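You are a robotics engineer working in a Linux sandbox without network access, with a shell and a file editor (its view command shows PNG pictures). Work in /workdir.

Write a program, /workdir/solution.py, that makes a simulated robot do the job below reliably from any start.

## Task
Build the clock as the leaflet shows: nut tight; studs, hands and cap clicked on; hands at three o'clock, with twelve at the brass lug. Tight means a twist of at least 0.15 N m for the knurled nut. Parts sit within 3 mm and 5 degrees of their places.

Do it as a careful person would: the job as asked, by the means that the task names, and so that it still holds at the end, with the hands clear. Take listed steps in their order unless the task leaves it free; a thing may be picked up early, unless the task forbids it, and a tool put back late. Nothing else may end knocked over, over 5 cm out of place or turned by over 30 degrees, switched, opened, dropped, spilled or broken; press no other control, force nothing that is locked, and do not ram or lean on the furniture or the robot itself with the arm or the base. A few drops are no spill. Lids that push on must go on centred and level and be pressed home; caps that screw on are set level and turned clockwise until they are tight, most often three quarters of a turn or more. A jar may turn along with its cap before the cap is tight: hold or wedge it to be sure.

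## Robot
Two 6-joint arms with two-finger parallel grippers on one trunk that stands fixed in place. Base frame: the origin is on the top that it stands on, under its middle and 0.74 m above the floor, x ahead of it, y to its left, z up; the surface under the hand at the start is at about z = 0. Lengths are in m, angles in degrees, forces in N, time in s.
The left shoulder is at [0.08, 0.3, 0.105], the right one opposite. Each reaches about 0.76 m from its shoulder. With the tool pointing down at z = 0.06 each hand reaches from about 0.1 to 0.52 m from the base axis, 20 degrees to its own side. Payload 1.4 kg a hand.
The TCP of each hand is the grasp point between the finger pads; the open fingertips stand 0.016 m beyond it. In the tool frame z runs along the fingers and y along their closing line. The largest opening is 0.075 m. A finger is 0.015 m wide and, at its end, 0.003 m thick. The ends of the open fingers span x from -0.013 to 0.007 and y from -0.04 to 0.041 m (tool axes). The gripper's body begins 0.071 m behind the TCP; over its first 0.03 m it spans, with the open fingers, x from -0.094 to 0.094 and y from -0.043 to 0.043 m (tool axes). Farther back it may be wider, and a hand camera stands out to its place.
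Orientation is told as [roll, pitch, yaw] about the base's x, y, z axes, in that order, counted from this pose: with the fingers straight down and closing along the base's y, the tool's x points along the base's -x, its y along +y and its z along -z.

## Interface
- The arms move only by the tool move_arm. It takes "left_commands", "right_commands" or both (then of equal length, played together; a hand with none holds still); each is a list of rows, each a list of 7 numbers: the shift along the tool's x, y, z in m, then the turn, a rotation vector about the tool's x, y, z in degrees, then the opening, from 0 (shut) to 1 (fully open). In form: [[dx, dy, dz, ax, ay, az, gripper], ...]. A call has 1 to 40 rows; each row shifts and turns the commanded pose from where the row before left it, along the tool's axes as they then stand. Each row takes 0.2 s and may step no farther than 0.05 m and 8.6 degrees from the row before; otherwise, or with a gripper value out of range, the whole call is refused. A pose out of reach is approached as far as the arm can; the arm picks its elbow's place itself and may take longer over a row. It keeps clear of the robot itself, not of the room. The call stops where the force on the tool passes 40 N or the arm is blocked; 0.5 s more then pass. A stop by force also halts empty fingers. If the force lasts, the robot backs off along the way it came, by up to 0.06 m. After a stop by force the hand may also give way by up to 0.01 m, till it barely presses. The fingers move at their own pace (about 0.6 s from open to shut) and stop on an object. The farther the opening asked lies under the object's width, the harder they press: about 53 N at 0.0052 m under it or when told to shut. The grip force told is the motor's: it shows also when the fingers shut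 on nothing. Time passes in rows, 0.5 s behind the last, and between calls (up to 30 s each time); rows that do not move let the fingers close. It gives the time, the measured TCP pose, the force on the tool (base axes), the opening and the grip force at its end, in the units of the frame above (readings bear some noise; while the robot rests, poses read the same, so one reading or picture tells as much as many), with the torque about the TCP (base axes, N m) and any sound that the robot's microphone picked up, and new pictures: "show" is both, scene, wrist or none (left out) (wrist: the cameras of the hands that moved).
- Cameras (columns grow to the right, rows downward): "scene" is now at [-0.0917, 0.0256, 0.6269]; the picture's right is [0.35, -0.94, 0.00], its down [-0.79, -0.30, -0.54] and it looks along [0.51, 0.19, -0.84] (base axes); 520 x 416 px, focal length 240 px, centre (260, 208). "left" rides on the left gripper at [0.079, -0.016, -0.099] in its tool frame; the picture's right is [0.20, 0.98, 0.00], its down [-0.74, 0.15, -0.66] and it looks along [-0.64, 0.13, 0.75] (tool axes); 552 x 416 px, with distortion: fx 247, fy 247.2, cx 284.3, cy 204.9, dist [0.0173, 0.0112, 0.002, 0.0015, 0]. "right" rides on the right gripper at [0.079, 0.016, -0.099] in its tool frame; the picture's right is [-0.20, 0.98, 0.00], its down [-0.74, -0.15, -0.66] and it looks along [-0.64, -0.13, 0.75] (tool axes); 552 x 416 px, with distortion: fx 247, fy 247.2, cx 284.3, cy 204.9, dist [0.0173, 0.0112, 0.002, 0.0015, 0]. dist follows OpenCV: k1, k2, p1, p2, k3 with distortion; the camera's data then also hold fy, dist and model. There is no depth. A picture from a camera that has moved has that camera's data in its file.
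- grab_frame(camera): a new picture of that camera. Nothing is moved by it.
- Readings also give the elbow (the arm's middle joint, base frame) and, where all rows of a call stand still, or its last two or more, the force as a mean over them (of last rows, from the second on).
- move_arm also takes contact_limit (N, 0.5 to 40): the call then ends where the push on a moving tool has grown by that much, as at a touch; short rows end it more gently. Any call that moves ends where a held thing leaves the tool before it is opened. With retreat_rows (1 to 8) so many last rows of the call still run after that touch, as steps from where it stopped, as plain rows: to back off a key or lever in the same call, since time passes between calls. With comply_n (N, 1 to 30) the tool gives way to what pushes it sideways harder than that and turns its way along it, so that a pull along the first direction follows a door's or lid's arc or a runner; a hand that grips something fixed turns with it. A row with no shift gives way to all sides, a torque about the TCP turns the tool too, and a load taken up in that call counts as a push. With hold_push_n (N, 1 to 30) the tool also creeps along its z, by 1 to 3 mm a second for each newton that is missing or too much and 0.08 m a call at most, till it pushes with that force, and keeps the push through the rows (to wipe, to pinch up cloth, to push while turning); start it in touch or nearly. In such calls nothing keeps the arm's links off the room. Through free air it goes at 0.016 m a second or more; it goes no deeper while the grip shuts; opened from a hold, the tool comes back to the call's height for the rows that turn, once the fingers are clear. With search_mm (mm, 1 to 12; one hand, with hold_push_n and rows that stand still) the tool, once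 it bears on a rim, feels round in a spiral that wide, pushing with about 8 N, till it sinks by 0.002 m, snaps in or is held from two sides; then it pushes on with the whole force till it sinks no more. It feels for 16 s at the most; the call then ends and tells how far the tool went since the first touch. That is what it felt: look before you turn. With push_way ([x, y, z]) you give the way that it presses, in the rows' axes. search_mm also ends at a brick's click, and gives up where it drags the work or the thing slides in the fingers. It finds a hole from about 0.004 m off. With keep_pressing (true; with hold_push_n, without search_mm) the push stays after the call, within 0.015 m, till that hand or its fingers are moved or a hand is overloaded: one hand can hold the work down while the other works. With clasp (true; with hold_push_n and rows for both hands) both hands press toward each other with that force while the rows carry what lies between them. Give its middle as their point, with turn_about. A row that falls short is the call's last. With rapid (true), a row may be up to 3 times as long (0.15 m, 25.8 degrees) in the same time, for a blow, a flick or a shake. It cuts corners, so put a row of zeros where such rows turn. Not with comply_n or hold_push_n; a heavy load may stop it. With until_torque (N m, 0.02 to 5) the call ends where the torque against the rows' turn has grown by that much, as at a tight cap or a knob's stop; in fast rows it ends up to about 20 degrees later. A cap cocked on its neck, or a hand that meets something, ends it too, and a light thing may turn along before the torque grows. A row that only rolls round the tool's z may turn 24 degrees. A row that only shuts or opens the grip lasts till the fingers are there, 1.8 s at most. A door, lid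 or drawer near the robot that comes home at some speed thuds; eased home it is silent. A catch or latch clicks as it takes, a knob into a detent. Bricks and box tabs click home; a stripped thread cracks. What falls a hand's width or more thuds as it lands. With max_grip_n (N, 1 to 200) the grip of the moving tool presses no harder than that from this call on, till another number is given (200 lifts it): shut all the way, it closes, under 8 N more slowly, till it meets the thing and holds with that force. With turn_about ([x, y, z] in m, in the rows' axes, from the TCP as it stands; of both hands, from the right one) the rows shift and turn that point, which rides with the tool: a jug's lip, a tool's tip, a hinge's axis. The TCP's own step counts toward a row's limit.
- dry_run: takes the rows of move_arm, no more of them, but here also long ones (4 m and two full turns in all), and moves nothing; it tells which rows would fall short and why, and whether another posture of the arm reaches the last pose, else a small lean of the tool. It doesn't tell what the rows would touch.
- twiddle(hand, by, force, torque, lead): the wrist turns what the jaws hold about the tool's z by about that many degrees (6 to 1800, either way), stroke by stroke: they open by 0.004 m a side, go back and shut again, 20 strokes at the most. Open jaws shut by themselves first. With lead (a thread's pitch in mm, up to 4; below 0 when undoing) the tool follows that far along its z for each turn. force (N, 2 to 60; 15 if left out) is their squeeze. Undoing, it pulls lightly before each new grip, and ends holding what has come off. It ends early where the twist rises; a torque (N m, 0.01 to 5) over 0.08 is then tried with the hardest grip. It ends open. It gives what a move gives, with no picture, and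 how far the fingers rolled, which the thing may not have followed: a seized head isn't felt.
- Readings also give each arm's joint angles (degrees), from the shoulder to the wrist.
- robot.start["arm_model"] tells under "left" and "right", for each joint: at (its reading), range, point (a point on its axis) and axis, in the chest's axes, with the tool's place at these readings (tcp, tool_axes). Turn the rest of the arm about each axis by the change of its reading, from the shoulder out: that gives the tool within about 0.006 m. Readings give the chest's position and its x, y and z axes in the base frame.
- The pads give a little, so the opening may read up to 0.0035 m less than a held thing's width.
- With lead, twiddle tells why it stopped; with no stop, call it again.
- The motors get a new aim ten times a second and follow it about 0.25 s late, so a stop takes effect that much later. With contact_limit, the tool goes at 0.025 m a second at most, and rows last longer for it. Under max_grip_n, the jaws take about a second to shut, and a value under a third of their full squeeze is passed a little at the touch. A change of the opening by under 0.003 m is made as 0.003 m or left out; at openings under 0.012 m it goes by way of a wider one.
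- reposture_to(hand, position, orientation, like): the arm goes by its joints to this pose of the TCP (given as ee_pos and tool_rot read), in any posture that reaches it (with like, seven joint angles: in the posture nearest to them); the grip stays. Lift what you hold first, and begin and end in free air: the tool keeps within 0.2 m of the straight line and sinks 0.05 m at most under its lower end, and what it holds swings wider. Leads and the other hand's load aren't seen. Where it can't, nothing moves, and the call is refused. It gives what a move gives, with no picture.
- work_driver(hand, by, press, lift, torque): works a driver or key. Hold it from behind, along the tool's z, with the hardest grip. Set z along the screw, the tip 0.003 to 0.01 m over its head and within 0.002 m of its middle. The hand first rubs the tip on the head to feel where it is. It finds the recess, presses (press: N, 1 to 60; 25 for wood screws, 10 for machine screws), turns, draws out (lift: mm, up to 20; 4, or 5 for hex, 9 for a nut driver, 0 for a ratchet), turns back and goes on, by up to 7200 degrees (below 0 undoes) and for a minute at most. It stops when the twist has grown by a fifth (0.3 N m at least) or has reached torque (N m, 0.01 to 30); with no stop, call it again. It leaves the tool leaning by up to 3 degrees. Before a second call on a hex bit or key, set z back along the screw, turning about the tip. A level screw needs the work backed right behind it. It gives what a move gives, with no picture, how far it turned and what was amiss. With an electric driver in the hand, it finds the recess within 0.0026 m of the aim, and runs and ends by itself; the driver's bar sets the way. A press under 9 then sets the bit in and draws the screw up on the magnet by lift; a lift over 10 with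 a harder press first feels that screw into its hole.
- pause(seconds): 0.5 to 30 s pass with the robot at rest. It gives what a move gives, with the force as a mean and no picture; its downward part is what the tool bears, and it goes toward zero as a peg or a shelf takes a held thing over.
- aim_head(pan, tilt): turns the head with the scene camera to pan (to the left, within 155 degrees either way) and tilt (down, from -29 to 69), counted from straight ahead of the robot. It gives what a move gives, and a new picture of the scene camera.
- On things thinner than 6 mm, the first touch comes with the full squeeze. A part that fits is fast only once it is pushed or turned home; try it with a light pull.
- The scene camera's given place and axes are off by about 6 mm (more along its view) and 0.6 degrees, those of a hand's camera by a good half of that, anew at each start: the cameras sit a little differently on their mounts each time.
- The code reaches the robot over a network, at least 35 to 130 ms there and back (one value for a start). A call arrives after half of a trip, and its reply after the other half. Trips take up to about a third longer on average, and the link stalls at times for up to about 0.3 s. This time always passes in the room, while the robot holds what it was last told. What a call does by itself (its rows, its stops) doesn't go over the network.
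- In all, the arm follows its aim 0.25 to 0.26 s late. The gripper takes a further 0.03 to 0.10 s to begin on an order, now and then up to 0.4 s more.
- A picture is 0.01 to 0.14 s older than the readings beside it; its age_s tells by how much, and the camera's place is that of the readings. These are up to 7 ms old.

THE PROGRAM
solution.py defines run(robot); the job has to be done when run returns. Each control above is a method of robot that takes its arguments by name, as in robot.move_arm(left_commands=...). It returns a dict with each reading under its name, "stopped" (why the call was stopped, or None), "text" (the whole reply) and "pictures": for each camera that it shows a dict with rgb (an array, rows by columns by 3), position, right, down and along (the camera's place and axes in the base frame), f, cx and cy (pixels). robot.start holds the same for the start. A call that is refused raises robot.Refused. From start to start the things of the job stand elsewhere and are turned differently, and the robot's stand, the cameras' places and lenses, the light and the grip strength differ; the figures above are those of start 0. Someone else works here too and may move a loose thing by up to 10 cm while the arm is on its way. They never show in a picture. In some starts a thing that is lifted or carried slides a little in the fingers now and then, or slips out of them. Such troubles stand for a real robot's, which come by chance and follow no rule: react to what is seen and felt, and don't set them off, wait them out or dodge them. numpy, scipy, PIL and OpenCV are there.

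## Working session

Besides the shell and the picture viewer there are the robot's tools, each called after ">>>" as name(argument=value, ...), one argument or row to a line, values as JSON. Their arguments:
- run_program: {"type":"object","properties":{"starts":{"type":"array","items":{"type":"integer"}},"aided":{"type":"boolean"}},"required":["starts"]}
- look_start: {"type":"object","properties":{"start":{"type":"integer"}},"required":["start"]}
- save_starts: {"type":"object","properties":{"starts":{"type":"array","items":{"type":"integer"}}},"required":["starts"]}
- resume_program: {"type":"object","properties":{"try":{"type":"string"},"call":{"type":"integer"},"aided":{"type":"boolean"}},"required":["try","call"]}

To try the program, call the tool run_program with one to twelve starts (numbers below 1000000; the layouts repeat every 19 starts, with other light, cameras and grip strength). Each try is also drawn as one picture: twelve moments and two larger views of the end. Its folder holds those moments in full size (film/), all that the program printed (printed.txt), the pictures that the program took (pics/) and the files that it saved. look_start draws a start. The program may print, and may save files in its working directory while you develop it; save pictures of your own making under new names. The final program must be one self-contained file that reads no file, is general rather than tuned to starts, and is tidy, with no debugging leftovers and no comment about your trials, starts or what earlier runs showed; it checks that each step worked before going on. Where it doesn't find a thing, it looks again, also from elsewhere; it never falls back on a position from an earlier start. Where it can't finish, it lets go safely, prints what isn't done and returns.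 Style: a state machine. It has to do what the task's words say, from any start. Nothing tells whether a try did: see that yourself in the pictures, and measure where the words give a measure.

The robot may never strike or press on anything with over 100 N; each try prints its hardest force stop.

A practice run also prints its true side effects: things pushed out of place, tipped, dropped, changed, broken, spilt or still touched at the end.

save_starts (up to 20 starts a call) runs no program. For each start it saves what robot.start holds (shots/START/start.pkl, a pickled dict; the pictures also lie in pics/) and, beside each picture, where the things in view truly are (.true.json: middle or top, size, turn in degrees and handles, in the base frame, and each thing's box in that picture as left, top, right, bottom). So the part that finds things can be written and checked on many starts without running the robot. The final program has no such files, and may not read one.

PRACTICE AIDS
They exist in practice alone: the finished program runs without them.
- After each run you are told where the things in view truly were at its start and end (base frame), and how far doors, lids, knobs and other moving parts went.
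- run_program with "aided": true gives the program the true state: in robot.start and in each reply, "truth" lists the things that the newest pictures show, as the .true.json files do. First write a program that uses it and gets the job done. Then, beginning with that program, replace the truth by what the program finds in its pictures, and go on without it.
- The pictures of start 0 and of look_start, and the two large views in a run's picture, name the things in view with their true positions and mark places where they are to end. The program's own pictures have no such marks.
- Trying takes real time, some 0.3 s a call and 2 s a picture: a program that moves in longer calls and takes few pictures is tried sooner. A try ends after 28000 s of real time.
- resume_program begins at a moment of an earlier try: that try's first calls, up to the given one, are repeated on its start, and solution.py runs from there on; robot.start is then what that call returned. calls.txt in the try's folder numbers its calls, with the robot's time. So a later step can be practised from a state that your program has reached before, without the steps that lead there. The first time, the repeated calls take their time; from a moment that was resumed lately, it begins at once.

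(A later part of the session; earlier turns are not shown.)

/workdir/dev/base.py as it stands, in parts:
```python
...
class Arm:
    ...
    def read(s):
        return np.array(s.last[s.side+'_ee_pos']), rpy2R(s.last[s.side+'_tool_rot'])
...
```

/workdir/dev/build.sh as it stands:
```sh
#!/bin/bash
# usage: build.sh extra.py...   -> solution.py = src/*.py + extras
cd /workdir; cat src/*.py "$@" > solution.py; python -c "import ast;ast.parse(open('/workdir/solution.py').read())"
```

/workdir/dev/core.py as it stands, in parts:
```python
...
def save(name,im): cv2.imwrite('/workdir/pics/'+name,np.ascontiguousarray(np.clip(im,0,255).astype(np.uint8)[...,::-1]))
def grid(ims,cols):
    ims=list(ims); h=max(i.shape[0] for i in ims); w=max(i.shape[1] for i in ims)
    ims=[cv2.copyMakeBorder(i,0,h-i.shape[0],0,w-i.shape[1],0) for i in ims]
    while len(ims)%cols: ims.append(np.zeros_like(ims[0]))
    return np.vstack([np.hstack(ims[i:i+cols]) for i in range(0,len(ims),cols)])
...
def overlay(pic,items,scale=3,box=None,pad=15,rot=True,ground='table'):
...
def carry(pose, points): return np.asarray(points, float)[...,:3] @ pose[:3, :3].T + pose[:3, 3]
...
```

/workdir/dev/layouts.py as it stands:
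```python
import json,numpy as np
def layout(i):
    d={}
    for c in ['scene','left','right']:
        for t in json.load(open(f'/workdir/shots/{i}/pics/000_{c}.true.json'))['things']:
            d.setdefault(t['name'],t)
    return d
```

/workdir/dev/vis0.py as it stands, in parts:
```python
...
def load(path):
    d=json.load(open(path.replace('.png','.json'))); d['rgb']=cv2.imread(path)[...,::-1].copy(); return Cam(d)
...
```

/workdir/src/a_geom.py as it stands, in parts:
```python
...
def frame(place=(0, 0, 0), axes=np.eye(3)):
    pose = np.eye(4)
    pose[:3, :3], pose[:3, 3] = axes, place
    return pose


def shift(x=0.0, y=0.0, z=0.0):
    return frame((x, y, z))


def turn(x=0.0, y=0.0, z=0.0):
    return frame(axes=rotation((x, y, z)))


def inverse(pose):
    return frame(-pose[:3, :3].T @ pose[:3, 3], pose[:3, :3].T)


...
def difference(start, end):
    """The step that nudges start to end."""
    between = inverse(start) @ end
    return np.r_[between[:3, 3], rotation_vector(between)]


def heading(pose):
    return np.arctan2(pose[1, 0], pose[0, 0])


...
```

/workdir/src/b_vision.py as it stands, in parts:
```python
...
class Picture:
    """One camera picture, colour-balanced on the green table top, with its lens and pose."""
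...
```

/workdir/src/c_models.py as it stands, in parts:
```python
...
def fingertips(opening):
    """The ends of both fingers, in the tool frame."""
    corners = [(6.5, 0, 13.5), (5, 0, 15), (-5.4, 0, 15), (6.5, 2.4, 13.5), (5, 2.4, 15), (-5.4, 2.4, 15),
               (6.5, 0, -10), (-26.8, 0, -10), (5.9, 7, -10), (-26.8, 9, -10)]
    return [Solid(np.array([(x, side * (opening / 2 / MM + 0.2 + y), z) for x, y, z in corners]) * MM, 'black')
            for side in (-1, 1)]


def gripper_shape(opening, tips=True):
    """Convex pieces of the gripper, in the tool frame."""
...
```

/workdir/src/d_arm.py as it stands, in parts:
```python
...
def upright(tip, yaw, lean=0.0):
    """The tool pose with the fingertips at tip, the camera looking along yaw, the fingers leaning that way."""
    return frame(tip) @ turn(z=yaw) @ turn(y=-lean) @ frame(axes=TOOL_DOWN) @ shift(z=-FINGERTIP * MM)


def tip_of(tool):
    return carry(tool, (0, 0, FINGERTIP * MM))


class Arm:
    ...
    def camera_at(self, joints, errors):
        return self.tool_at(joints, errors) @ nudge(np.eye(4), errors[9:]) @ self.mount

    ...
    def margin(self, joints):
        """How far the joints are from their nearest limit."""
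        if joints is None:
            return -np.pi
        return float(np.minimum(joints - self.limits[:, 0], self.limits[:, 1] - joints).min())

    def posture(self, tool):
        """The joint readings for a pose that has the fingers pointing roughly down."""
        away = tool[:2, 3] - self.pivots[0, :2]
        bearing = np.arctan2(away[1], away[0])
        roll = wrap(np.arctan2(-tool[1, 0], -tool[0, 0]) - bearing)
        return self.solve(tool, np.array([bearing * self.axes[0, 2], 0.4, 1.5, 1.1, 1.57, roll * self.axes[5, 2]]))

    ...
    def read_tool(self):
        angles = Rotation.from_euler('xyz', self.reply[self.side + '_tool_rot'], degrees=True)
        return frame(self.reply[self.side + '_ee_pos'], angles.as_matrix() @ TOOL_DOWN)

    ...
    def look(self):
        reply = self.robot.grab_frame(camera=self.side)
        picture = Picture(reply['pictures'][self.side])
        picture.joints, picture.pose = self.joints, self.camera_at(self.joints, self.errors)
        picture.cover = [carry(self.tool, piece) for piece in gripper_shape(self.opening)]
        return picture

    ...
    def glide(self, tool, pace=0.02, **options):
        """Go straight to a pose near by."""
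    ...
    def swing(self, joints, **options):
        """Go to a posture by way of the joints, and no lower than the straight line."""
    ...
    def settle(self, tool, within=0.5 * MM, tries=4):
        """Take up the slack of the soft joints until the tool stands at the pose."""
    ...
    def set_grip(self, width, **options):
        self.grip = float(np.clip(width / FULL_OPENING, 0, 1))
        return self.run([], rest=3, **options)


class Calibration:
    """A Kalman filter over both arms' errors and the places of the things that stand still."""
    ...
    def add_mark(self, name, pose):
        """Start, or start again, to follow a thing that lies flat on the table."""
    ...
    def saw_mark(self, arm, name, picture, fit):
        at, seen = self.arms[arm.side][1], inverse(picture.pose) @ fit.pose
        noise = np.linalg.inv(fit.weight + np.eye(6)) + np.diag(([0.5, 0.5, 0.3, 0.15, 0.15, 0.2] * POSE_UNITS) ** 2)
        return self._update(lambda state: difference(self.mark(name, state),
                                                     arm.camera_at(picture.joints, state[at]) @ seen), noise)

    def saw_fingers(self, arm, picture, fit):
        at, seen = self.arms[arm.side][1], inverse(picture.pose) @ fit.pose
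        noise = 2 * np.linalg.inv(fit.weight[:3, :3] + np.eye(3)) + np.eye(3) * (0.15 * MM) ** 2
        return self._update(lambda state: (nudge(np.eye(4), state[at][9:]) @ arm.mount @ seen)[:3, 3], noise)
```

```bash
cd /workdir; cat > dev/rec.py <<'EOF'

# ---- development recorder
import pickle, traceback
np.set_printoptions(suppress=True, linewidth=200, precision=2)
_LOG, _CALLS, _FITS = [], [], []
def log(*a):
    _LOG.append('[%d] ' % len(_CALLS) + ' '.join(('%.2f' % x) if isinstance(x, float) else str(x) for x in a))
def pp(pose):
    return '%s %s' % ((pose[:3, 3] / MM).round(1), Rotation.from_matrix(pose[:3, :3]).as_euler('xyz', degrees=True).round(1))
class Recorder:
    def __init__(self, robot):
        self._r = robot; self.start = robot.start; self.Refused = robot.Refused; self.truth = {}; self._see(robot.start)
    def _see(self, reply):
        names = {}
        for t in reply.get('truth') or []: names.setdefault(t['name'], []).append(t)
        self.truth.update(names)
    def __getattr__(self, name):
        def call(**kw):
            reply = getattr(self._r, name)(**kw); self._see(reply)
            slim = {k: v for k, v in reply.items() if k != 'pictures'}
            slim['pictures'] = {c: {k: v for k, v in p.items() if k != 'rgb'} for c, p in (reply.get('pictures') or {}).items()}
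            _CALLS.append((name, kw, slim))
            extra = [l for l in reply.get('text', '').split('\n') if l and not l.startswith(('time_s', 'left_', 'right_', 'chest', 'head pan', 'stopped: None'))]
            if extra and name != 'grab_frame': log('  ~', name, ' | '.join(extra)[:400])
            return reply
        return call
_fit_model = fit_model
def fit_model(picture, solids, guess, spread, *a, **k):
    fit = _fit_model(picture, solids, guess, spread, *a, **k)
    _FITS.append(dict(call=picture.call, pose=picture.pose, cover=[c.astype(np.float32) for c in picture.cover] , solids=solids, guess=guess, spread=spread, a=a, k=k, fit=fit))
    return fit
_init = Picture.__init__
def _new_init(self, data):
    _init(self, data); self.call = len(_CALLS)
Picture.__init__ = _new_init
_run = run
def run(robot):
    global ROBOT
    ROBOT = Recorder(robot)
    try: _run(ROBOT)
    except Exception: log(traceback.format_exc()); print(traceback.format_exc()[-600:])
    open('log.txt', 'w').write('\n'.join(_LOG) + '\n')
    for f in _FITS: f['fit'] = tuple(f['fit']); f['solids'] = _plain(f['solids'])
    pickle.dump(dict(calls=_CALLS, fits=_FITS, start={k: v for k, v in robot.start.items() if k != 'pictures'}), open('rec.pkl', 'wb'))
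def _plain(solids): return [tuple(s) for s in solids]
EOF
cat > dev/xcommon.py <<'EOF'

def true_pose(name, i=0):
    t = ROBOT.truth[name][i]
    return frame(np.r_[t['centre'][:2], t['foot_top_z'][0]]) @ turn(z=t['yaw'] * DEG)
def truth(name):
    return [(t['centre'], t['yaw'], t['tilt'], t['foot_top_z']) for t in ROBOT.truth[name]]
LOOSE = np.array([10, 10, 6, 2, 2, 3]) * POSE_UNITS
TIGHT = np.array([3, 3, 1.5, 0.4, 0.4, 1]) * POSE_UNITS
def state(arm, tag=''):
    r = arm.reply; s = arm.side
    log(tag, s, 'tip', (tip_of(arm.tool) / MM).round(1), 'lag', (arm.read_tool()[:3, 3] - arm.aim[:3, 3]) / MM, 'F', r[s + '_force'], 'T', r[s + '_ft_torque'], 'open', r[s + '_opening'], r[s + '_finger_force'])
def go(arm, tool):
    q = arm.posture(tool)
    if arm.margin(q) < 1 * DEG: raise RuntimeError('unreachable ' + pp(tool))
    arm.swing(q)
def fingers(arm, cal):
    p = arm.look(); p.cover = [carry(arm.tool, x) for x in gripper_shape(arm.opening, False)]
    f = fit_model(p, fingertips(arm.opening), arm.tool, np.array([4, 4, 4, .05, .05, .05]) * POSE_UNITS, reach=16)
    ok = f.quality > 0.75 and cal.saw_fingers(arm, p, f)
    log('fingers', arm.side, f.quality, ok, arm.errors[9:12] / MM)
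def mark(arm, cal, name, model, first=False):
    p = arm.look(); g = cal.mark(name)
    if first: f = max((fit_model(p, model, g @ turn(z=a * DEG), LOOSE, reach=45) for a in (-7, -3.5, 0, 3.5, 7)), key=lambda f: f.quality)
    else: f = fit_model(p, model, g, TIGHT * 2, reach=12)
    ok = f.quality > 0.55 and cal.saw_mark(arm, name, p, f)
    seen = arm.camera_at(p.joints, arm.errors) @ inverse(p.pose) @ f.pose
    log('mark', arm.side, name, f.quality, ok, 'pre', difference(g, f.pose) / POSE_UNITS, 'post', difference(cal.mark(name), seen) / POSE_UNITS)
    return seen
def bearing(arm, p): return np.arctan2(p[1] - arm.pivots[0, 1], p[0] - arm.pivots[0, 0])
def along(a): return np.array([np.cos(a), np.sin(a), 0])
UP = np.array([0, 0, 1.0])
def setup(robot, right=True):
    L, R = Arm(robot, 'left'), Arm(robot, 'right'); cal = Calibration([L, R])
    fingers(L, cal); fingers(R, cal)
    cal.add_mark('case', true_pose('clock case') @ turn(z=90 * DEG) @ shift(-0.02)); cal.add_mark('board', true_pose('peg board'))
    c = cal.mark('case')[:3, 3]; a = bearing(L, c)
    go(L, upright(c + 0.10 * UP, a)); mark(L, cal, 'case', CASE, True)
    for da, z in ((70, .08), (-70, .08), (0, 0.06)):
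        go(L, upright(c + z * UP - 0.02 * along(a + da * DEG), a + da * DEG)); mark(L, cal, 'case', CASE)
    go(L, upright(c + 0.09 * UP, a)); fingers(L, cal)
    log('errors', L.errors / np.r_[[DEG] * 6, [MM] * 6, [DEG] * 3], pp(cal.mark('case')))
    return L, R, cal
EOF
cat > dev/x1.py <<'EOF'
def run(robot):
    L, R, cal = setup(robot)
    m = true_pose('clock movement') @ turn(z=90 * DEG) @ shift(0.004)
    yaw = heading(m)
    go(L, upright(carry(m, (-0.015, 0, 0.075)), yaw))
    p = L.look(); f = fit_model(p, MOVEMENT, m, TIGHT * 2, reach=20); m = f.pose
    log('movement', f.quality, pp(m), truth('clock movement'))
    t = upright(carry(m, (-0.004, 0, 0.02)), heading(m)); L.glide(t); state(L); L.settle(t); state(L)
    t = upright(carry(m, (-0.004, 0, 0.004)), heading(m)); L.glide(t); state(L); L.settle(t); state(L)
    L.set_grip(0); state(L, 'grip')
    g = inverse(L.tool) @ m
    L.glide(shift(z=0.06) @ L.tool); state(L, 'lifted')
    p = L.look(); f = fit_model(p, MOVEMENT, L.tool @ g, TIGHT, reach=6); log('held', f.quality, difference(L.tool @ g, f.pose) / POSE_UNITS, pp(f.pose), truth('clock movement'))
    g = inverse(L.tool) @ f.pose
    seat = cal.mark('case') @ shift(z=0.010)
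    go(L, shift(z=0.05) @ seat @ inverse(g))
    for z in (0.02, 0.008):
        t = shift(z=z) @ seat @ inverse(g); L.glide(t); state(L); L.settle(t); state(L)
        p = L.look(); f = fit_model(p, MOVEMENT, L.tool @ g, TIGHT, reach=4, ground='floor'); 
        p.cover += [carry(f.pose, s.corners) for s in MOVEMENT]
        c = fit_model(p, CASE, cal.mark('case'), TIGHT)
        log('held', f.quality, difference(L.tool @ g, f.pose) / POSE_UNITS, 'case', c.quality, difference(cal.mark('case'), c.pose) / POSE_UNITS, 'rel', pp(inverse(c.pose) @ f.pose), truth('clock movement'))
        g = inverse(L.tool) @ f.pose; seat = c.pose @ shift(z=0.010)
    t = shift(z=0.006) @ seat @ inverse(g); L.settle(t); state(L)
    for i in range(6):
        L.run([shift(z=-0.002) @ L.aim]); state(L, 'down'); log(pp(inverse(seat) @ L.tool @ g))
    p = L.look(); log(truth('clock movement'))
    L.set_grip(0.068); L.glide(shift(z=0.07) @ L.tool)
    p = L.look(); log(truth('clock movement'), truth('clock case'))
EOF
python - <<'EOF'
import sys; sys.path.insert(0,'/workdir/dev')
from layouts import *
for i in range(19):
    d=layout(i); m=d['clock movement']; c=d['clock case']['centre']; b=d['peg board']; f=d['poured clock face']
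    print(i,'case',[round(c[0]-.02,3),c[1]],'mov',m['centre'][:2],(m['yaw']+270)%360-180,'dL %.2f'%np.hypot(m['centre'][0]-.06,m['centre'][1]-.3),'dR %.2f'%np.hypot(m['centre'][0]-.06,m['centre'][1]+.3),'board',b['centre'][:2],b['yaw'],'face',f['centre'][:2],f['yaw']+90)
EOF
```

```text
0 case [0.287, 0.15] mov [0.394, -0.02] 121.0 dL 0.46 dR 0.44 board [0.202, -0.105] -65.0 face [0.239, 0.381] 1.0
1 case [0.337, 0.15] mov [0.462, -0.032] -139.0 dL 0.52 dR 0.48 board [0.307, -0.06] -83.0 face [0.325, 0.348] 8.0
2 case [0.337, 0.15] mov [0.462, -0.09] -78.0 dL 0.56 dR 0.45 board [0.245, -0.04] -97.0 face [0.338, 0.364] 11.0
3 case [0.337, 0.1] mov [0.494, 0.043] -84.0 dL 0.50 dR 0.55 board [0.401, -0.124] -92.0 face [0.22, 0.31] 11.0
4 case [0.337, 0.15] mov [0.384, -0.111] 68.0 dL 0.52 dR 0.38 board [0.18, -0.062] -119.0 face [0.326, 0.346] 0.0
5 case [0.337, 0.15] mov [0.492, -0.046] -167.0 dL 0.55 dR 0.50 board [0.244, -0.045] -100.0 face [0.242, 0.386] 1.0
6 case [0.337, 0.15] mov [0.467, -0.094] 83.0 dL 0.57 dR 0.46 board [0.224, -0.102] -82.0 face [0.386, 0.338] 10.0
7 case [0.287, 0.05] mov [0.408, -0.195] 85.0 dL 0.61 dR 0.36 board [0.235, -0.205] -117.0 face [0.22, 0.245] 12.0
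8 case [0.287, 0.1] mov [0.478, -0.108] -75.0 dL 0.58 dR 0.46 board [0.252, -0.142] -96.0 face [0.219, 0.314] -1.0
9 case [0.337, 0.15] mov [0.305, -0.196] 31.0 dL 0.55 dR 0.27 board [0.363, -0.04] -86.0 face [0.317, 0.363] -10.0
10 case [0.337, 0.1] mov [0.148, 0.034] 133.0 dL 0.28 dR 0.35 board [0.368, -0.184] -95.0 face [0.25, 0.294] -15.0
11 case [0.337, 0.15] mov [0.5, 0.004] 115.0 dL 0.53 dR 0.53 board [0.318, -0.085] -71.0 face [0.387, 0.367] -9.0
12 case [0.337, 0.15] mov [0.444, 0.02] -95.0 dL 0.48 dR 0.50 board [0.18, -0.078] -58.0 face [0.256, 0.348] 20.0
13 case [0.337, 0.15] mov [0.272, -0.272] 153.0 dL 0.61 dR 0.21 board [0.306, -0.048] -98.0 face [0.375, 0.345] 11.0
14 case [0.337, 0.15] mov [0.476, 0.007] -132.0 dL 0.51 dR 0.52 board [0.268, -0.068] -74.0 face [0.328, 0.367] -15.0
15 case [0.287, 0.15] mov [0.163, -0.226] 106.0 dL 0.54 dR 0.13 board [0.26, -0.056] -102.0 face [0.283, 0.364] -13.0
16 case [0.337, 0.15] mov [0.417, -0.027] -107.0 dL 0.48 dR 0.45 board [0.247, -0.117] -60.0 face [0.372, 0.354] 29.0
17 case [0.337, 0.1] mov [0.405, -0.12] -48.0 dL 0.54 dR 0.39 board [0.258, -0.163] -91.0 face [0.265, 0.317] 12.0
18 case [0.287, 0.15] mov [0.394, -0.043] 132.0 dL 0.48 dR 0.42 board [0.162, -0.054] -105.0 face [0.246, 0.358] 26.0
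```

```bash
cd /workdir/dev; cat >> core.py <<'EOF'
class FakeRobot:
    def __init__(s,i=0): s.start=pickle.load(open(f'/workdir/shots/{i}/start.pkl','rb'))
EOF
cat > t8.py <<'EOF'
from core import *
R=Arm(FakeRobot(),'right')
for roll in (0,90):
  for lean in (0,10,20,30):
    out=[]
    for z in (0.0,0.016,0.04,0.06,0.08,0.10,0.12):
        ok=[]
        for r in np.arange(0.06,0.7,0.005):
            T=frame((0.06+r,-0.3,z))@turn(y=-lean*DEG)@upright((0,0,0),roll*DEG)
            if R.margin(R.posture(T))>4*DEG: ok.append(r)
        out.append('%.3f-%.3f'%(min(ok),max(ok)) if ok else '-')
    print(roll,lean,out)
EOF
time python t8.py
```

```text
0 0 ['0.060-0.460', '0.060-0.450', '0.060-0.435', '0.060-0.420', '0.060-0.400', '0.075-0.375', '0.110-0.340']
0 10 ['0.060-0.510', '0.060-0.505', '0.060-0.495', '0.060-0.485', '0.060-0.470', '0.065-0.455', '0.085-0.435']
0 20 ['0.060-0.555', '0.060-0.550', '0.060-0.545', '0.060-0.535', '0.060-0.525', '0.060-0.515', '0.075-0.500']
0 30 ['0.075-0.605', '0.065-0.600', '0.060-0.590', '0.060-0.585', '0.060-0.575', '0.060-0.565', '0.065-0.555']
90 0 ['0.060-0.500', '0.060-0.495', '0.060-0.480', '0.060-0.460', '0.085-0.440', '0.110-0.415', '0.150-0.380']
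90 10 ['0.060-0.555', '0.060-0.550', '0.060-0.540', '0.065-0.530', '0.080-0.520', '0.095-0.500', '0.115-0.485']
90 20 ['0.060-0.600', '0.060-0.595', '0.070-0.590', '0.080-0.580', '0.090-0.570', '0.100-0.560', '0.110-0.550']
90 30 ['0.060-0.645', '0.070-0.640', '0.090-0.635', '0.100-0.630', '0.105-0.620', '0.110-0.610', '0.115-0.600']
real	0m25.731s
user	0m25.808s
sys	0m0.070s
```

```bash
cd /workdir/dev; cat > t9.py <<'EOF'
from core import *
from layouts import layout
X,Y=np.meshgrid(np.arange(0.08,0.5,0.005),np.arange(-0.25,0.3,0.005))
for i in range(19):
    d=layout(i); m=d['clock movement']['centre']; c=np.array(d['clock case']['centre'])-[.02,0,0]; b=d['peg board']; f=d['poured clock face']['centre']
    a=b['yaw']*DEG; u=(X-b['centre'][0])*np.cos(a)+(Y-b['centre'][1])*np.sin(a); v=-(X-b['centre'][0])*np.sin(a)+(Y-b['centre'][1])*np.cos(a)
    db=np.hypot(np.maximum(abs(u)-.09,0),np.maximum(abs(v)-.082,0))
    cl=np.minimum.reduce([db,np.hypot(X-c[0],Y-c[1])-0.085,np.hypot(X-c[0]-.09,Y-c[1])-0.035,np.hypot(X,Y)-0.09,np.hypot(X-.06,Y-.3)-0.1,np.hypot(X-.06,Y+.3)-0.1])
    out=[]
    for rr,face in ((0.43,1),(0.47,1),(0.52,1),(0.47,0)):
        k=np.minimum(cl,np.hypot(X-f[0],Y-f[1])-0.09) if face else cl
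        k=np.where((np.hypot(X-.06,Y-.3)<0.42)&(np.hypot(X-.06,Y+.3)<rr),k,-1); j=np.unravel_index(k.argmax(),k.shape)
        out.append('(%.3f %.3f) %3.0f'%(X[j],Y[j],k[j]*1000))
    print(i,*out)
EOF
python t9.py
```

```text
0 (0.120 0.125)  83 (0.120 0.125)  83 (0.120 0.125)  83 (0.120 0.125)  83
1 (0.150 0.120) 101 (0.150 0.120) 101 (0.150 0.120) 101 (0.150 0.120) 101
2 (0.120 0.125)  83 (0.165 0.145)  86 (0.165 0.145)  86 (0.165 0.145)  86
3 (0.195 -0.095) 125 (0.195 -0.095) 125 (0.195 -0.095) 125 (0.195 -0.095) 125
4 (0.115 0.125)  78 (0.165 0.145)  87 (0.165 0.145)  87 (0.165 0.145)  87
5 (0.125 0.125)  86 (0.165 0.145)  87 (0.165 0.145)  87 (0.165 0.145)  87
6 (0.150 0.120) 101 (0.150 0.120) 101 (0.150 0.120) 101 (0.150 0.120) 101
7 (0.130 0.105)  76 (0.130 0.105)  76 (0.130 0.105)  76 (0.130 0.125)  88
8 (0.120 0.125)  83 (0.120 0.125)  83 (0.120 0.125)  83 (0.120 0.125)  83
9 (0.170 -0.105) 110 (0.170 -0.105) 110 (0.170 -0.105) 110 (0.170 -0.105) 110
10 (0.180 -0.095) 113 (0.180 -0.095) 113 (0.180 -0.095) 113 (0.180 -0.095) 113
11 (0.150 0.120) 101 (0.150 0.120) 101 (0.150 0.120) 101 (0.150 0.120) 101
12 (0.145 0.120)  96 (0.150 0.125)  97 (0.150 0.125)  97 (0.150 0.125)  97
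13 (0.150 0.120) 101 (0.150 0.120) 101 (0.150 0.120) 101 (0.150 0.120) 101
14 (0.150 0.120) 101 (0.150 0.120) 101 (0.150 0.120) 101 (0.150 0.120) 101
15 (0.120 0.125)  83 (0.120 0.125)  83 (0.120 0.125)  83 (0.120 0.125)  83
16 (0.150 0.120) 101 (0.150 0.120) 101 (0.150 0.120) 101 (0.150 0.120) 101
17 (0.150 0.120) 101 (0.150 0.120) 101 (0.150 0.120) 101 (0.150 0.120) 101
18 (0.345 -0.005)  80 (0.345 -0.005)  80 (0.345 -0.005)  80 (0.345 -0.005)  80
```

```bash
cd /workdir; cat >> dev/xcommon.py <<'EOF'
def aloft(arm, tool, height):
    tip = tip_of(tool); a = bearing(arm, tip); top = np.r_[tip[:2], max(height, tip[2])]
    for lean in np.arange(0, 41, 5) * DEG:
        t = frame(top) @ turn(*(-lean * along(a + np.pi / 2))) @ frame(-tip) @ tool
        q = arm.posture(t)
        if arm.margin(q) > 4 * DEG: return q
    raise RuntimeError('no aloft')
def travel(arm, tool, height=0.09):
    if tip_of(arm.tool)[2] < height - 0.01: arm.swing(aloft(arm, arm.tool, height), rest=0)
    arm.swing(aloft(arm, tool, height), rest=0)
    if tip_of(tool)[2] < height: arm.swing(arm.posture(tool))
def park(arm):
    if tip_of(arm.tool)[2] < 0.08: arm.swing(aloft(arm, arm.tool, 0.09), rest=0)
    arm.swing(arm.first)
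def feasible(arm, tool, rise=0.035):
    return min(arm.margin(arm.posture(tool)), arm.margin(arm.posture(shift(z=rise) @ tool)))
def setup_right(R, cal):
    b = cal.mark('board')[:3, 3]; a = bearing(R, b)
    R.swing(aloft(R, upright(b, a), 0.10)); mark(R, cal, 'board', BOARD, True)
    for da, z in ((70, .075), (-70, .075)):
        R.swing(aloft(R, upright(b - 0.02 * along(a + da * DEG), a + da * DEG), z)); mark(R, cal, 'board', BOARD)
    log('errors', R.errors / np.r_[[DEG] * 6, [MM] * 6, [DEG] * 3], pp(cal.mark('board')))
FLAT = np.array([5, 5, 1, 0.1, 0.1, 5]) * POSE_UNITS
def relay_spot(cal):
    X, Y = np.meshgrid(np.arange(0.12, 0.45, 0.005), np.arange(-0.2, 0.2, 0.005)); P = np.stack([X, Y, 0 * X], -1)
    b = carry(inverse(cal.mark('board')), P); c = carry(inverse(cal.mark('case')), P); f = true_pose('poured clock face')[:3, 3]
    cl = np.minimum.reduce([np.hypot(np.maximum(abs(b[..., 0]) - .09, 0), np.maximum(abs(b[..., 1]) - .082, 0)), np.hypot(c[..., 0], c[..., 1]) - .085, np.hypot(c[..., 0] - .09, c[..., 1]) - .035, np.hypot(X - f[0], Y - f[1]) - .09])
    ok = (np.hypot(X - .06, Y - .3) < .41) & (np.hypot(X - .06, Y + .3) < .44)
    k = np.where(ok, np.minimum(cl, 0.07) + 0.15 * np.minimum(np.hypot(X, Y), 0.25), -1); j = np.unravel_index(k.argmax(), k.shape)
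    log('spot', P[j], cl[j]); return P[j]
def relay_movement(L, R, cal):
    m = true_pose('clock movement') @ turn(z=90 * DEG) @ shift(0.004); spot = relay_spot(cal)
    best = None
    for lean in (0, 10, 20, 28):
        for roll in sorted(range(-90, 91, 15), key=abs):
            g = upright((0, 0, 0.021), bearing(R, m[:3, 3]) + roll * DEG - heading(m), lean * DEG)
            if feasible(R, m @ g) < 5 * DEG: continue
            for h in (0, -30, 20, -60, -90, -120):
                put = frame(spot) @ turn(z=h * DEG)
                if feasible(R, put @ g) > 8 * DEG and feasible(L, upright(spot, h * DEG)) > 8 * DEG: best = g, put; break
            if best: break
        if best: break
    log('plan', lean, roll, h); g, put = best
    R.grip = 1.0; travel(R, shift(z=0.04) @ m @ g)
    p = R.look(); f = fit_model(p, MOVEMENT, m, LOOSE / 2, reach=25); log('movement', f.quality, pp(f.pose), truth('clock movement')); m = f.pose
    R.grip = 0.4; R.glide(m @ g); R.settle(m @ g, 0.001); R.set_grip(0); state(R, 'grip')
    R.glide(shift(z=0.03) @ m @ g); travel(R, shift(z=0.02) @ put @ g); R.look(); log(truth('clock movement'))
    R.glide(shift(z=-0.01) @ put @ g, pace=0.004, contact_limit=4); state(R, 'touch')
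    R.set_grip(0.035); R.glide(shift(z=0.04) @ put @ g); R.look(); log(pp(put), truth('clock movement')); park(R)
    return put
EOF
python - <<'EOF'
s=open('/workdir/dev/x1.py').read()
s=s.replace("    m = true_pose('clock movement') @ turn(z=90 * DEG) @ shift(0.004)\n","    park(L); setup_right(R, cal); m = relay_movement(L, R, cal)\n").replace("go(L, upright(carry(m, (-0.015, 0, 0.075)), yaw))","travel(L, upright(carry(m, (-0.015, 0, 0.06)), yaw))").replace("go(L, shift(z=0.05) @ seat @ inverse(g))","travel(L, shift(z=0.04) @ seat @ inverse(g), 0.07)")
open('/workdir/dev/x1.py','w').write(s)
EOF
dev/build.sh dev/xcommon.py dev/x1.py dev/rec.py
```

```text
(no output)
```

>>> run_program(
  starts=[13],
  aided=true,
)

```text
start 13: the program ran to its end; ended at 110 s after 78 calls; force stops 0; side effects: none; picture: runs/006_start13/film.png
truly, at the start (base frame, m): clock movement middle [0.272, -0.272, 0.027], turned 63.0 degrees; poured clock face middle [0.375, 0.345, 0.034], turned -79.0 degrees; washer middle [0.373, 0.004, 0.018], turned -98.0 degrees; knurled nut middle [0.364, -0.056, 0.019], turned -98.0 degrees; hour stud middle [0.243, -0.061, 0.022], turned -98.0 degrees; hour hand middle [0.332, 0.002, 0.019], turned -98.0 degrees; minute hand middle [0.281, -0.074, 0.019], turned -8.0 degrees; drying puck middle [0.375, 0.345, 0.015], turned -99.0 degrees; clock case middle [0.357, 0.15, 0.021], turned -90.0 degrees; clock leaflet middle [0.615, 0.265, 0.133], turned -89.0 degrees; long frame rail middle [0.332, 0.505, 0.011], turned 0.0 degrees; short frame rail middle [0.332, 0.554, 0.011], turned 0.0 degrees; peg board middle [0.306, -0.048, 0.01], turned -98.0 degrees; long frame rail middle [0.332, 0.603, 0.011],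 turned 0.0 degrees; short frame rail middle [0.332, 0.652, 0.011], turned 0.0 degrees
truly, at the end (base frame, m): clock movement middle [0.333, 0.15, 0.041], turned -90.0 degrees; poured clock face middle [0.375, 0.345, 0.034], turned -79.0 degrees; washer middle [0.373, 0.004, 0.018], turned -98.0 degrees; knurled nut middle [0.364, -0.056, 0.019], turned -98.0 degrees; hour stud middle [0.243, -0.061, 0.022], turned -98.0 degrees; hour hand middle [0.332, 0.002, 0.019], turned -98.0 degrees; minute hand middle [0.281, -0.074, 0.019], turned -8.0 degrees; clock case middle [0.357, 0.15, 0.021], turned -90.0 degrees; peg board middle [0.306, -0.048, 0.01], turned -98.0 degrees; clock leaflet middle [0.615, 0.265, 0.133], turned -89.0 degrees; long frame rail middle [0.332, 0.505, 0.011], turned 0.0 degrees; short frame rail middle [0.332, 0.554, 0.011], turned 0.0 degrees
```

```bash
cd /workdir/runs/006_start13; cut -c1-330 log.txt; ls pics | grep png | tr '\n' ' '; tail -5 calls.txt
```

```text
[1] fingers left 0.97 True [-2.5   4.91  0.46]
[2] fingers right 1.00 True [ 1.48 -0.92 -2.1 ]
[3]   ~ move_arm left joints allow a turn about the tool's z of: [120.0, -120.0]
[4] mark left case 0.82 True pre [-7.12 10.64  1.25  1.63  4.97 -2.13] post [-0.   -0.    0.02  0.01  0.02 -0.  ]
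[5]   ~ move_arm left joints allow a turn about the tool's z of: [190.0, -50.0]
[6] mark left case 0.69 True pre [-1.27 -1.51 -0.31 -0.35  0.28  0.07] post [-0.01 -0.1  -0.15 -0.01  0.05  0.04]
[7]   ~ move_arm left joints allow a turn about the tool's z of: [40.0, -200.0]
[8] mark left case 0.72 True pre [-0.    0.68 -0.48 -0.03  0.25 -0.1 ] post [ 0.07  0.23 -0.29 -0.03  0.07 -0.07]
[9]   ~ move_arm left joints allow a turn about the tool's z of: [120.0, -130.0]
[10] mark left case 0.74 True pre [ 0.52  1.17 -0.11  0.02 -0.01  0.21] post [ 0.38  0.8  -0.07  0.01 -0.01  0.16]
[11]   ~ move_arm left joints allow a turn about the tool's z of: [120.0, -120.0]
[12] fingers left 0.95 True [-2.52  4.91  0.45]
[12] errors [ 0.01  0.26 -0.37 -4.89  1.21  2.01 -0.07  0.2  -0.77 -2.52  4.91  0.45  0.11 -0.22  0.11] [338.  147.2   0. ] [ 0.   0.  -0.1]
[13]   ~ move_arm left joints allow a turn about the tool's z of: [120.0, -120.0]
[14]   ~ move_arm right joints allow a turn about the tool's z of: [120.0, -120.0]
[15] mark right board 0.98 True pre [ 7.15  3.54  3.14 -1.36 -1.64  3.54] post [-0.    0.    0.04 -0.02 -0.02  0.01]
[16]   ~ move_arm right joints allow a turn about the tool's z of: [190.0, -40.0]
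[17] mark right board 0.88 True pre [-1.82 -0.12  0.63 -0.44 -0.5   0.33] post [-0.25  0.27  0.23 -0.16 -0.11  0.18]
[18]   ~ move_arm right joints allow a turn about the tool's z of: [50.0, -190.0]
[19] mark right board 0.88 True pre [ 1.06 -0.16 -0.95  0.13 -0.22 -0.41] post [ 0.4  -0.01 -0.56  0.   -0.08 -0.27]
[19] errors [-0.01 -0.16  0.07 -2.34 -0.13  3.57 -0.04 -0.08 -3.48  1.49 -0.84 -2.1   0.22  0.14 -0.24] [306.5 -46.9   0. ] [  0.    0.  -97.8]
[19] spot [0.19 0.12 0.  ] 0.07
[19] plan 0 -15 -30
[20]   ~ move_arm right joints allow a turn about the tool's z of: [50.0, -190.0]
[21]   ~ move_arm right joints allow a turn about the tool's z of: [110.0, -140.0]
[22]   ~ move_arm right joints allow a turn about the tool's z of: [110.0, -140.0]
[23] movement 0.92 [ 268.7 -270.9   -5.7] [  0.8  -0.5 153.2] [([0.272, -0.272, 0.027], 63.0, 0, [0.0, 0.053])]
[24]   ~ move_arm right joints allow a turn about the tool's z of: [110.0, -140.0]
[25]   ~ move_arm right joints allow a turn about the tool's z of: [110.0, -130.0]
[26]   ~ move_arm right joints allow a turn about the tool's z of: [110.0, -130.0]
[26] grip right tip [ 269.6 -270.1   15. ] lag [0.81 2.13 0.46] F [1.8, -0.4, 1.3] T [0.04, 0.01, -0.01] open 0.01 57.40
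[27]   ~ move_arm right joints allow a turn about the tool's z of: [110.0, -140.0]
[28]   ~ move_arm right joints allow a turn about the tool's z of: [110.0, -140.0]
[29]   ~ move_arm right joints allow a turn about the tool's z of: [60.0, -20.0]
[30]   ~ move_arm right joints allow a turn about the tool's z of: [80.0, -20.0]
[31] [([0.184, 0.121, 0.046], -120.0, 1, [0.019, 0.073])]
[32]   ~ move_arm right joints allow a turn about the tool's z of: [220.0, -20.0] | stopped in row 8 (right hand): the force on the tool changed by as much as was asked; the commanded pose now lies on the row's line, as far along as the tool got
[32] touch right tip [184.1 120.9  21.5] lag [0. 0. 0.] F [0.9, 3.3, 0.0] T [-0.03, 0.01, 0.02] open 0.01 58.10
[33]   ~ move_arm right joints allow a turn about the tool's z of: [220.0, -20.0]
[34]   ~ move_arm right joints allow a turn about the tool's z of: [40.0, -20.0]
[35] [185. 120.   0.] [  0.   0. -30.] [([0.184, 0.121, 0.027], -120.0, 0, [0.0, 0.053])]
[36]   ~ move_arm right joints allow a turn about the tool's z of: [60.0, -20.0]
[37]   ~ move_arm right joints allow a turn about the tool's z of: [120.0, -120.0]
[38]   ~ move_arm left joints allow a turn about the tool's z of: [140.0, -100.0]
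[39]   ~ move_arm left joints allow a turn about the tool's z of: [140.0, -100.0]
[40] movement 0.96 [189.4 113.2  -3.8] [ -0.2   1.2 -30.1] [([0.184, 0.121, 0.027], -120.0, 0, [0.0, 0.053])]
[41]   ~ move_arm left joints allow a turn about the tool's z of: [140.0, -100.0]
[41]  left tip [184.6 112.8  17.7] lag [-1.66 -2.04  1.35] F [-0.3, 0.0, 0.2] T [0.05, 0.05, 0.03] open 0.08 0.00
[42]   ~ move_arm left joints allow a turn about the tool's z of: [140.0, -110.0]
[43]   ~ move_arm left joints allow a turn about the tool's z of: [140.0, -100.0]
[44]   ~ move_arm left joints allow a turn about the tool's z of: [140.0, -100.0]
[45]   ~ move_arm left joints allow a turn about the tool's z of: [140.0, -100.0]
[45]  left tip [186.2 115.2  16.3] lag [-3.36  0.62  0.77] F [-0.1, 0.6, -0.4] T [-0.01, -0.02, 0.01] open 0.08 0.00
[46]   ~ move_arm left joints allow a turn about the tool's z of: [140.0, -100.0]
[46]  left tip [185.3 114.2   2.7] lag [-0.72 -0.88  2.3 ] F [0.4, 0.3, 0.2] T [0.04, 0.01, -0.02] open 0.08 0.00
[47]   ~ move_arm left joints allow a turn about the tool's z of: [140.0, -100.0]
[48]   ~ move_arm left joints allow a turn about the tool's z of: [140.0, -100.0]
[49]   ~ move_arm left joints allow a turn about the tool's z of: [140.0, -100.0]
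[50]   ~ move_arm left joints allow a turn about the tool's z of: [140.0, -110.0]
[50]  left tip [186.1 115.5   0.2] lag [-3.2   0.59  2.43] F [-0.1, 0.0, 1.5] T [0.04, -0.04, 0.02] open 0.07 0.10
[51]   ~ move_arm left joints allow a turn about the tool's z of: [140.0, -110.0]
[51] grip left tip [186.9 116.    0.2] lag [-2.4   0.99  2.53] F [0.5, -1.4, 1.8] T [0.02, -0.09, -0.03] open 0.06 57.80
[52]   ~ move_arm left joints allow a turn about the tool's z of: [140.0, -110.0]
[52] lifted left tip [184.5 116.7  59.1] lag [-2.37  0.78 -1.06] F [0.2, -0.3, -0.2] T [-0.01, 0.01, -0.04] open 0.06 58.10
[53] held 0.91 [ 0.48  1.31  0.95 -0.06 -0.15  0.2 ] [188.  114.9  56. ] [ -0.2   1.2 -29.9] [([0.183, 0.122, 0.085], -120.0, 0, [0.059, 0.112])]
[54]   ~ move_arm left joints allow a turn about the tool's z of: [140.0, -100.0]
[55]   ~ move_arm left joints allow a turn about the tool's z of: [150.0, -100.0]
[56]   ~ move_arm left joints allow a turn about the tool's z of: [150.0, -100.0]
[57]   ~ move_arm left joints allow a turn about the tool's z of: [150.0, -100.0]
[57]  left tip [331.  146.   33.7] lag [-2.8  -0.93  0.77] F [0.2, -0.2, 0.2] T [-0.02, 0.01, -0.01] open 0.06 57.50
[58]   ~ move_arm left joints allow a turn about the tool's z of: [140.0, -100.0]
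[59]   ~ move_arm left joints allow a turn about the tool's z of: [140.0, -100.0]
[59]  left tip [333.9 146.9  33. ] lag [-3.81 -0.41  0.4 ] F [1.3, -0.1, -0.7] T [0.01, 0.0, 0.0] open 0.06 58.00
[60] held 0.81 [ 0.14  0.12 -0.16  0.02 -0.12  0.13] case 0.76 [-0.72  0.04  0.23 -0.1   0.1  -0.07] rel [ 0.8 -0.1 29.6] [ 0.2 -0.3  0.2] [([0.331, 0.149, 0.059], -90.0, 1, [0.032, 0.086])]
[61]   ~ move_arm left joints allow a turn about the tool's z of: [140.0, -100.0]
[61]  left tip [330.7 148.   22.9] lag [-2.33  0.98  1.58] F [0.8, -0.2, 0.1] T [0.02, -0.02, 0.01] open 0.06 57.50
[62]   ~ move_arm left joints allow a turn about the tool's z of: [140.0, -100.0]
[63]   ~ move_arm left joints allow a turn about the tool's z of: [140.0, -100.0]
[64]   ~ move_arm left joints allow a turn about the tool's z of: [140.0, -100.0]
[65]   ~ move_arm left joints allow a turn about the tool's z of: [140.0, -100.0]
[65]  left tip [333.4 146.7  21.4] lag [-2.24 -1.01  0.82] F [0.6, 0.0, -0.4] T [0.03, 0.01, 0.02] open 0.06 58.10
[66] held 0.80 [ 0.03  0.01 -0.12 -0.    0.04 -0.03] case 0.79 [-0.61  0.75 -0.   -0.11  0.15  0.04] rel [ 0.2 -1.1 18.1] [-0.3  0.2 -0.2] [([0.331, 0.149, 0.048], -90.0, 1, [0.021, 0.075])]
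[67]   ~ move_arm left joints allow a turn about the tool's z of: [140.0, -100.0]
[68]   ~ move_arm left joints allow a turn about the tool's z of: [140.0, -100.0]
[68]  left tip [332.9 147.9  19.5] lag [-2.45 -0.34  1.38] F [-0.6, 0.0, 0.6] T [0.0, 0.05, -0.02] open 0.06 58.10
[69]   ~ move_arm left joints allow a turn about the tool's z of: [140.0, -100.0]
[69] down left tip [333.  147.8  19.5] lag [-2.35 -0.44  3.38] F [-0.1, 0.1, 2.1] T [-0.07, 0.04, 0.01] open 0.06 58.00
[69] [-0.2  0.1  6.2] [ 0.1  0.1 -0.1]
[70]   ~ move_arm left joints allow a turn about the tool's z of: [140.0, -100.0]
[70] down left tip [333.  147.7  19.4] lag [-2.35 -0.54  5.28] F [0.7, -0.1, 1.7] T [-0.04, 0.05, -0.01] open 0.06 58.40
[70] [-0.2  0.   6.1] [ 0.1  0.1 -0.1]
[71]   ~ move_arm left joints allow a turn about the tool's z of: [140.0, -100.0]
[71] down left tip [332.9 147.6  19.4] lag [-2.45 -0.64  7.28] F [1.1, 0.3, 2.7] T [-0.07, 0.06, 0.0] open 0.06 57.60
[71] [-0.3 -0.1  6.1] [ 0.   0.1 -0.1]
[72]   ~ move_arm left joints allow a turn about the tool's z of: [140.0, -100.0]
[72] down left tip [332.6 147.5  19.7] lag [-2.75 -0.74  9.48] F [2.6, -2.0, 4.2] T [0.09, 0.18, -0.04] open 0.06 57.60
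[72] [-0.5 -0.2  6.4] [-0.  -0.  -0.2]
[73]   ~ move_arm left joints allow a turn about the tool's z of: [140.0, -100.0]
[73] down left tip [332.7 148.   19.6] lag [-2.65 -0.24 11.38] F [1.9, -0.1, 6.6] T [0.17, 0.2, -0.01] open 0.06 57.60
[73] [-0.4  0.3  6.3] [-0.  -0.  -0.1]
[74]   ~ move_arm left joints allow a turn about the tool's z of: [140.0, -100.0]
[74] down left tip [332.7 148.   19.5] lag [-2.65 -0.24 13.28] F [1.3, -0.3, 7.7] T [0.19, 0.17, -0.04] open 0.06 58.00
[74] [-0.4  0.3  6.2] [ 0.  -0.  -0.1]
[75] [([0.33, 0.15, 0.046], -90.0, 1, [0.019, 0.073])]
[76]   ~ move_arm left joints allow a turn about the tool's z of: [140.0, -100.0]
[77]   ~ move_arm left joints allow a turn about the tool's z of: [140.0, -100.0]
[78] [([0.333, 0.15, 0.041], -90.0, 9, [0.01, 0.072])] [([0.357, 0.15, 0.021], -90.0, 0, [0.0, 0.041])]
000_left.png 000_right.png 000_scene.png 001_left.png 002_right.png 004_left.png 007_left.png 010_left.png 012_left.png 015_left.png 019_right.png 021_right.png 024_right.png 029_right.png 039_right.png 044_right.png 050_left.png 066_left.png 074_left.png 081_left.png 091_left.png 095_left.png 74 107.3 s move_arm
75 107.4 s grab_frame
76 108.8 s move_arm
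77 110.3 s move_arm
78 110.4 s grab_frame
```

```bash
cd /workdir; sed -i "s/'chest', 'head pan', 'stopped: None'/'chest', 'head pan', 'stopped: None', 'left joints allow', 'right joints allow'/" dev/rec.py; cat >> dev/core.py <<'EOF'
class Rec:
    def __init__(s,run):
        s.dir=sorted(glob.glob(f'/workdir/runs/{run}*'))[0]; d=pickle.load(open(s.dir+'/rec.pkl','rb')); s.calls=d['calls']; s.fits=d['fits']; s.start=d['start']
        files=sorted(f for f in glob.glob(s.dir+'/pics/*.png') if not os.path.basename(f).startswith('000'))
        s.file={}; k=0
        for i,(n,kw,r) in enumerate(s.calls,1):
            for c in sorted(r['pictures']):
                s.file[i]=files[k]; k+=1
    def pic(s,call):
        d=dict(list(s.calls[call-1][2]['pictures'].values())[-1]); d['rgb']=cv2.imread(s.file[call])[...,::-1]; p=Picture(d); p.call=call; p.rep=s.calls[call-1][2]; p.side=list(p.rep['pictures'])[-1]
        for f in s.fits:
            if f['call']==call: p.pose=f['pose']; p.cover=f['cover']; break
        return p
    def at(s,call):
        out=[]
        for f in s.fits:
            if f['call']==call: out.append(dict(f,solids=[Solid(*x) for x in f['solids']],fit=Fit(*f['fit'])))
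        return out
    def show(s,call,scale=2.5,which=None,**k):
        p=s.pic(call); fs=s.at(call)
        if which is not None: fs=[fs[i] for i in which]
        im=overlay(p,[(f['solids'],f['fit'].pose) for f in fs],scale,**k); cv2.putText(im,str(call),(4,14),0,0.5,(255,255,0),1); return im
    def truth(s,call,name):
        return [t for t in s.calls[call-1][2].get('truth') or [] if t['name']==name]
EOF
cat > dev/show.py <<'EOF'
from core import *
import argparse
a=argparse.ArgumentParser(); a.add_argument('run'); a.add_argument('calls',type=int,nargs='+'); a.add_argument('-c',type=int,default=3); a.add_argument('-s',type=float,default=2.5); a.add_argument('-b',type=int,nargs=4); a.add_argument('-n',action='store_true'); a.add_argument('-w',type=int,nargs='+'); a.add_argument('-p',type=int,default=15)
a=a.parse_args(); r=Rec(a.run)
save('a.png',grid([r.show(c,a.s,[] if a.n else a.w,box=None if a.b is None else np.array(a.b),pad=a.p) for c in a.calls],a.c))
EOF
cd dev; python show.py 006 66 75 78 -b 140 40 420 300 -s 2.4
```

```text
(no output)
```

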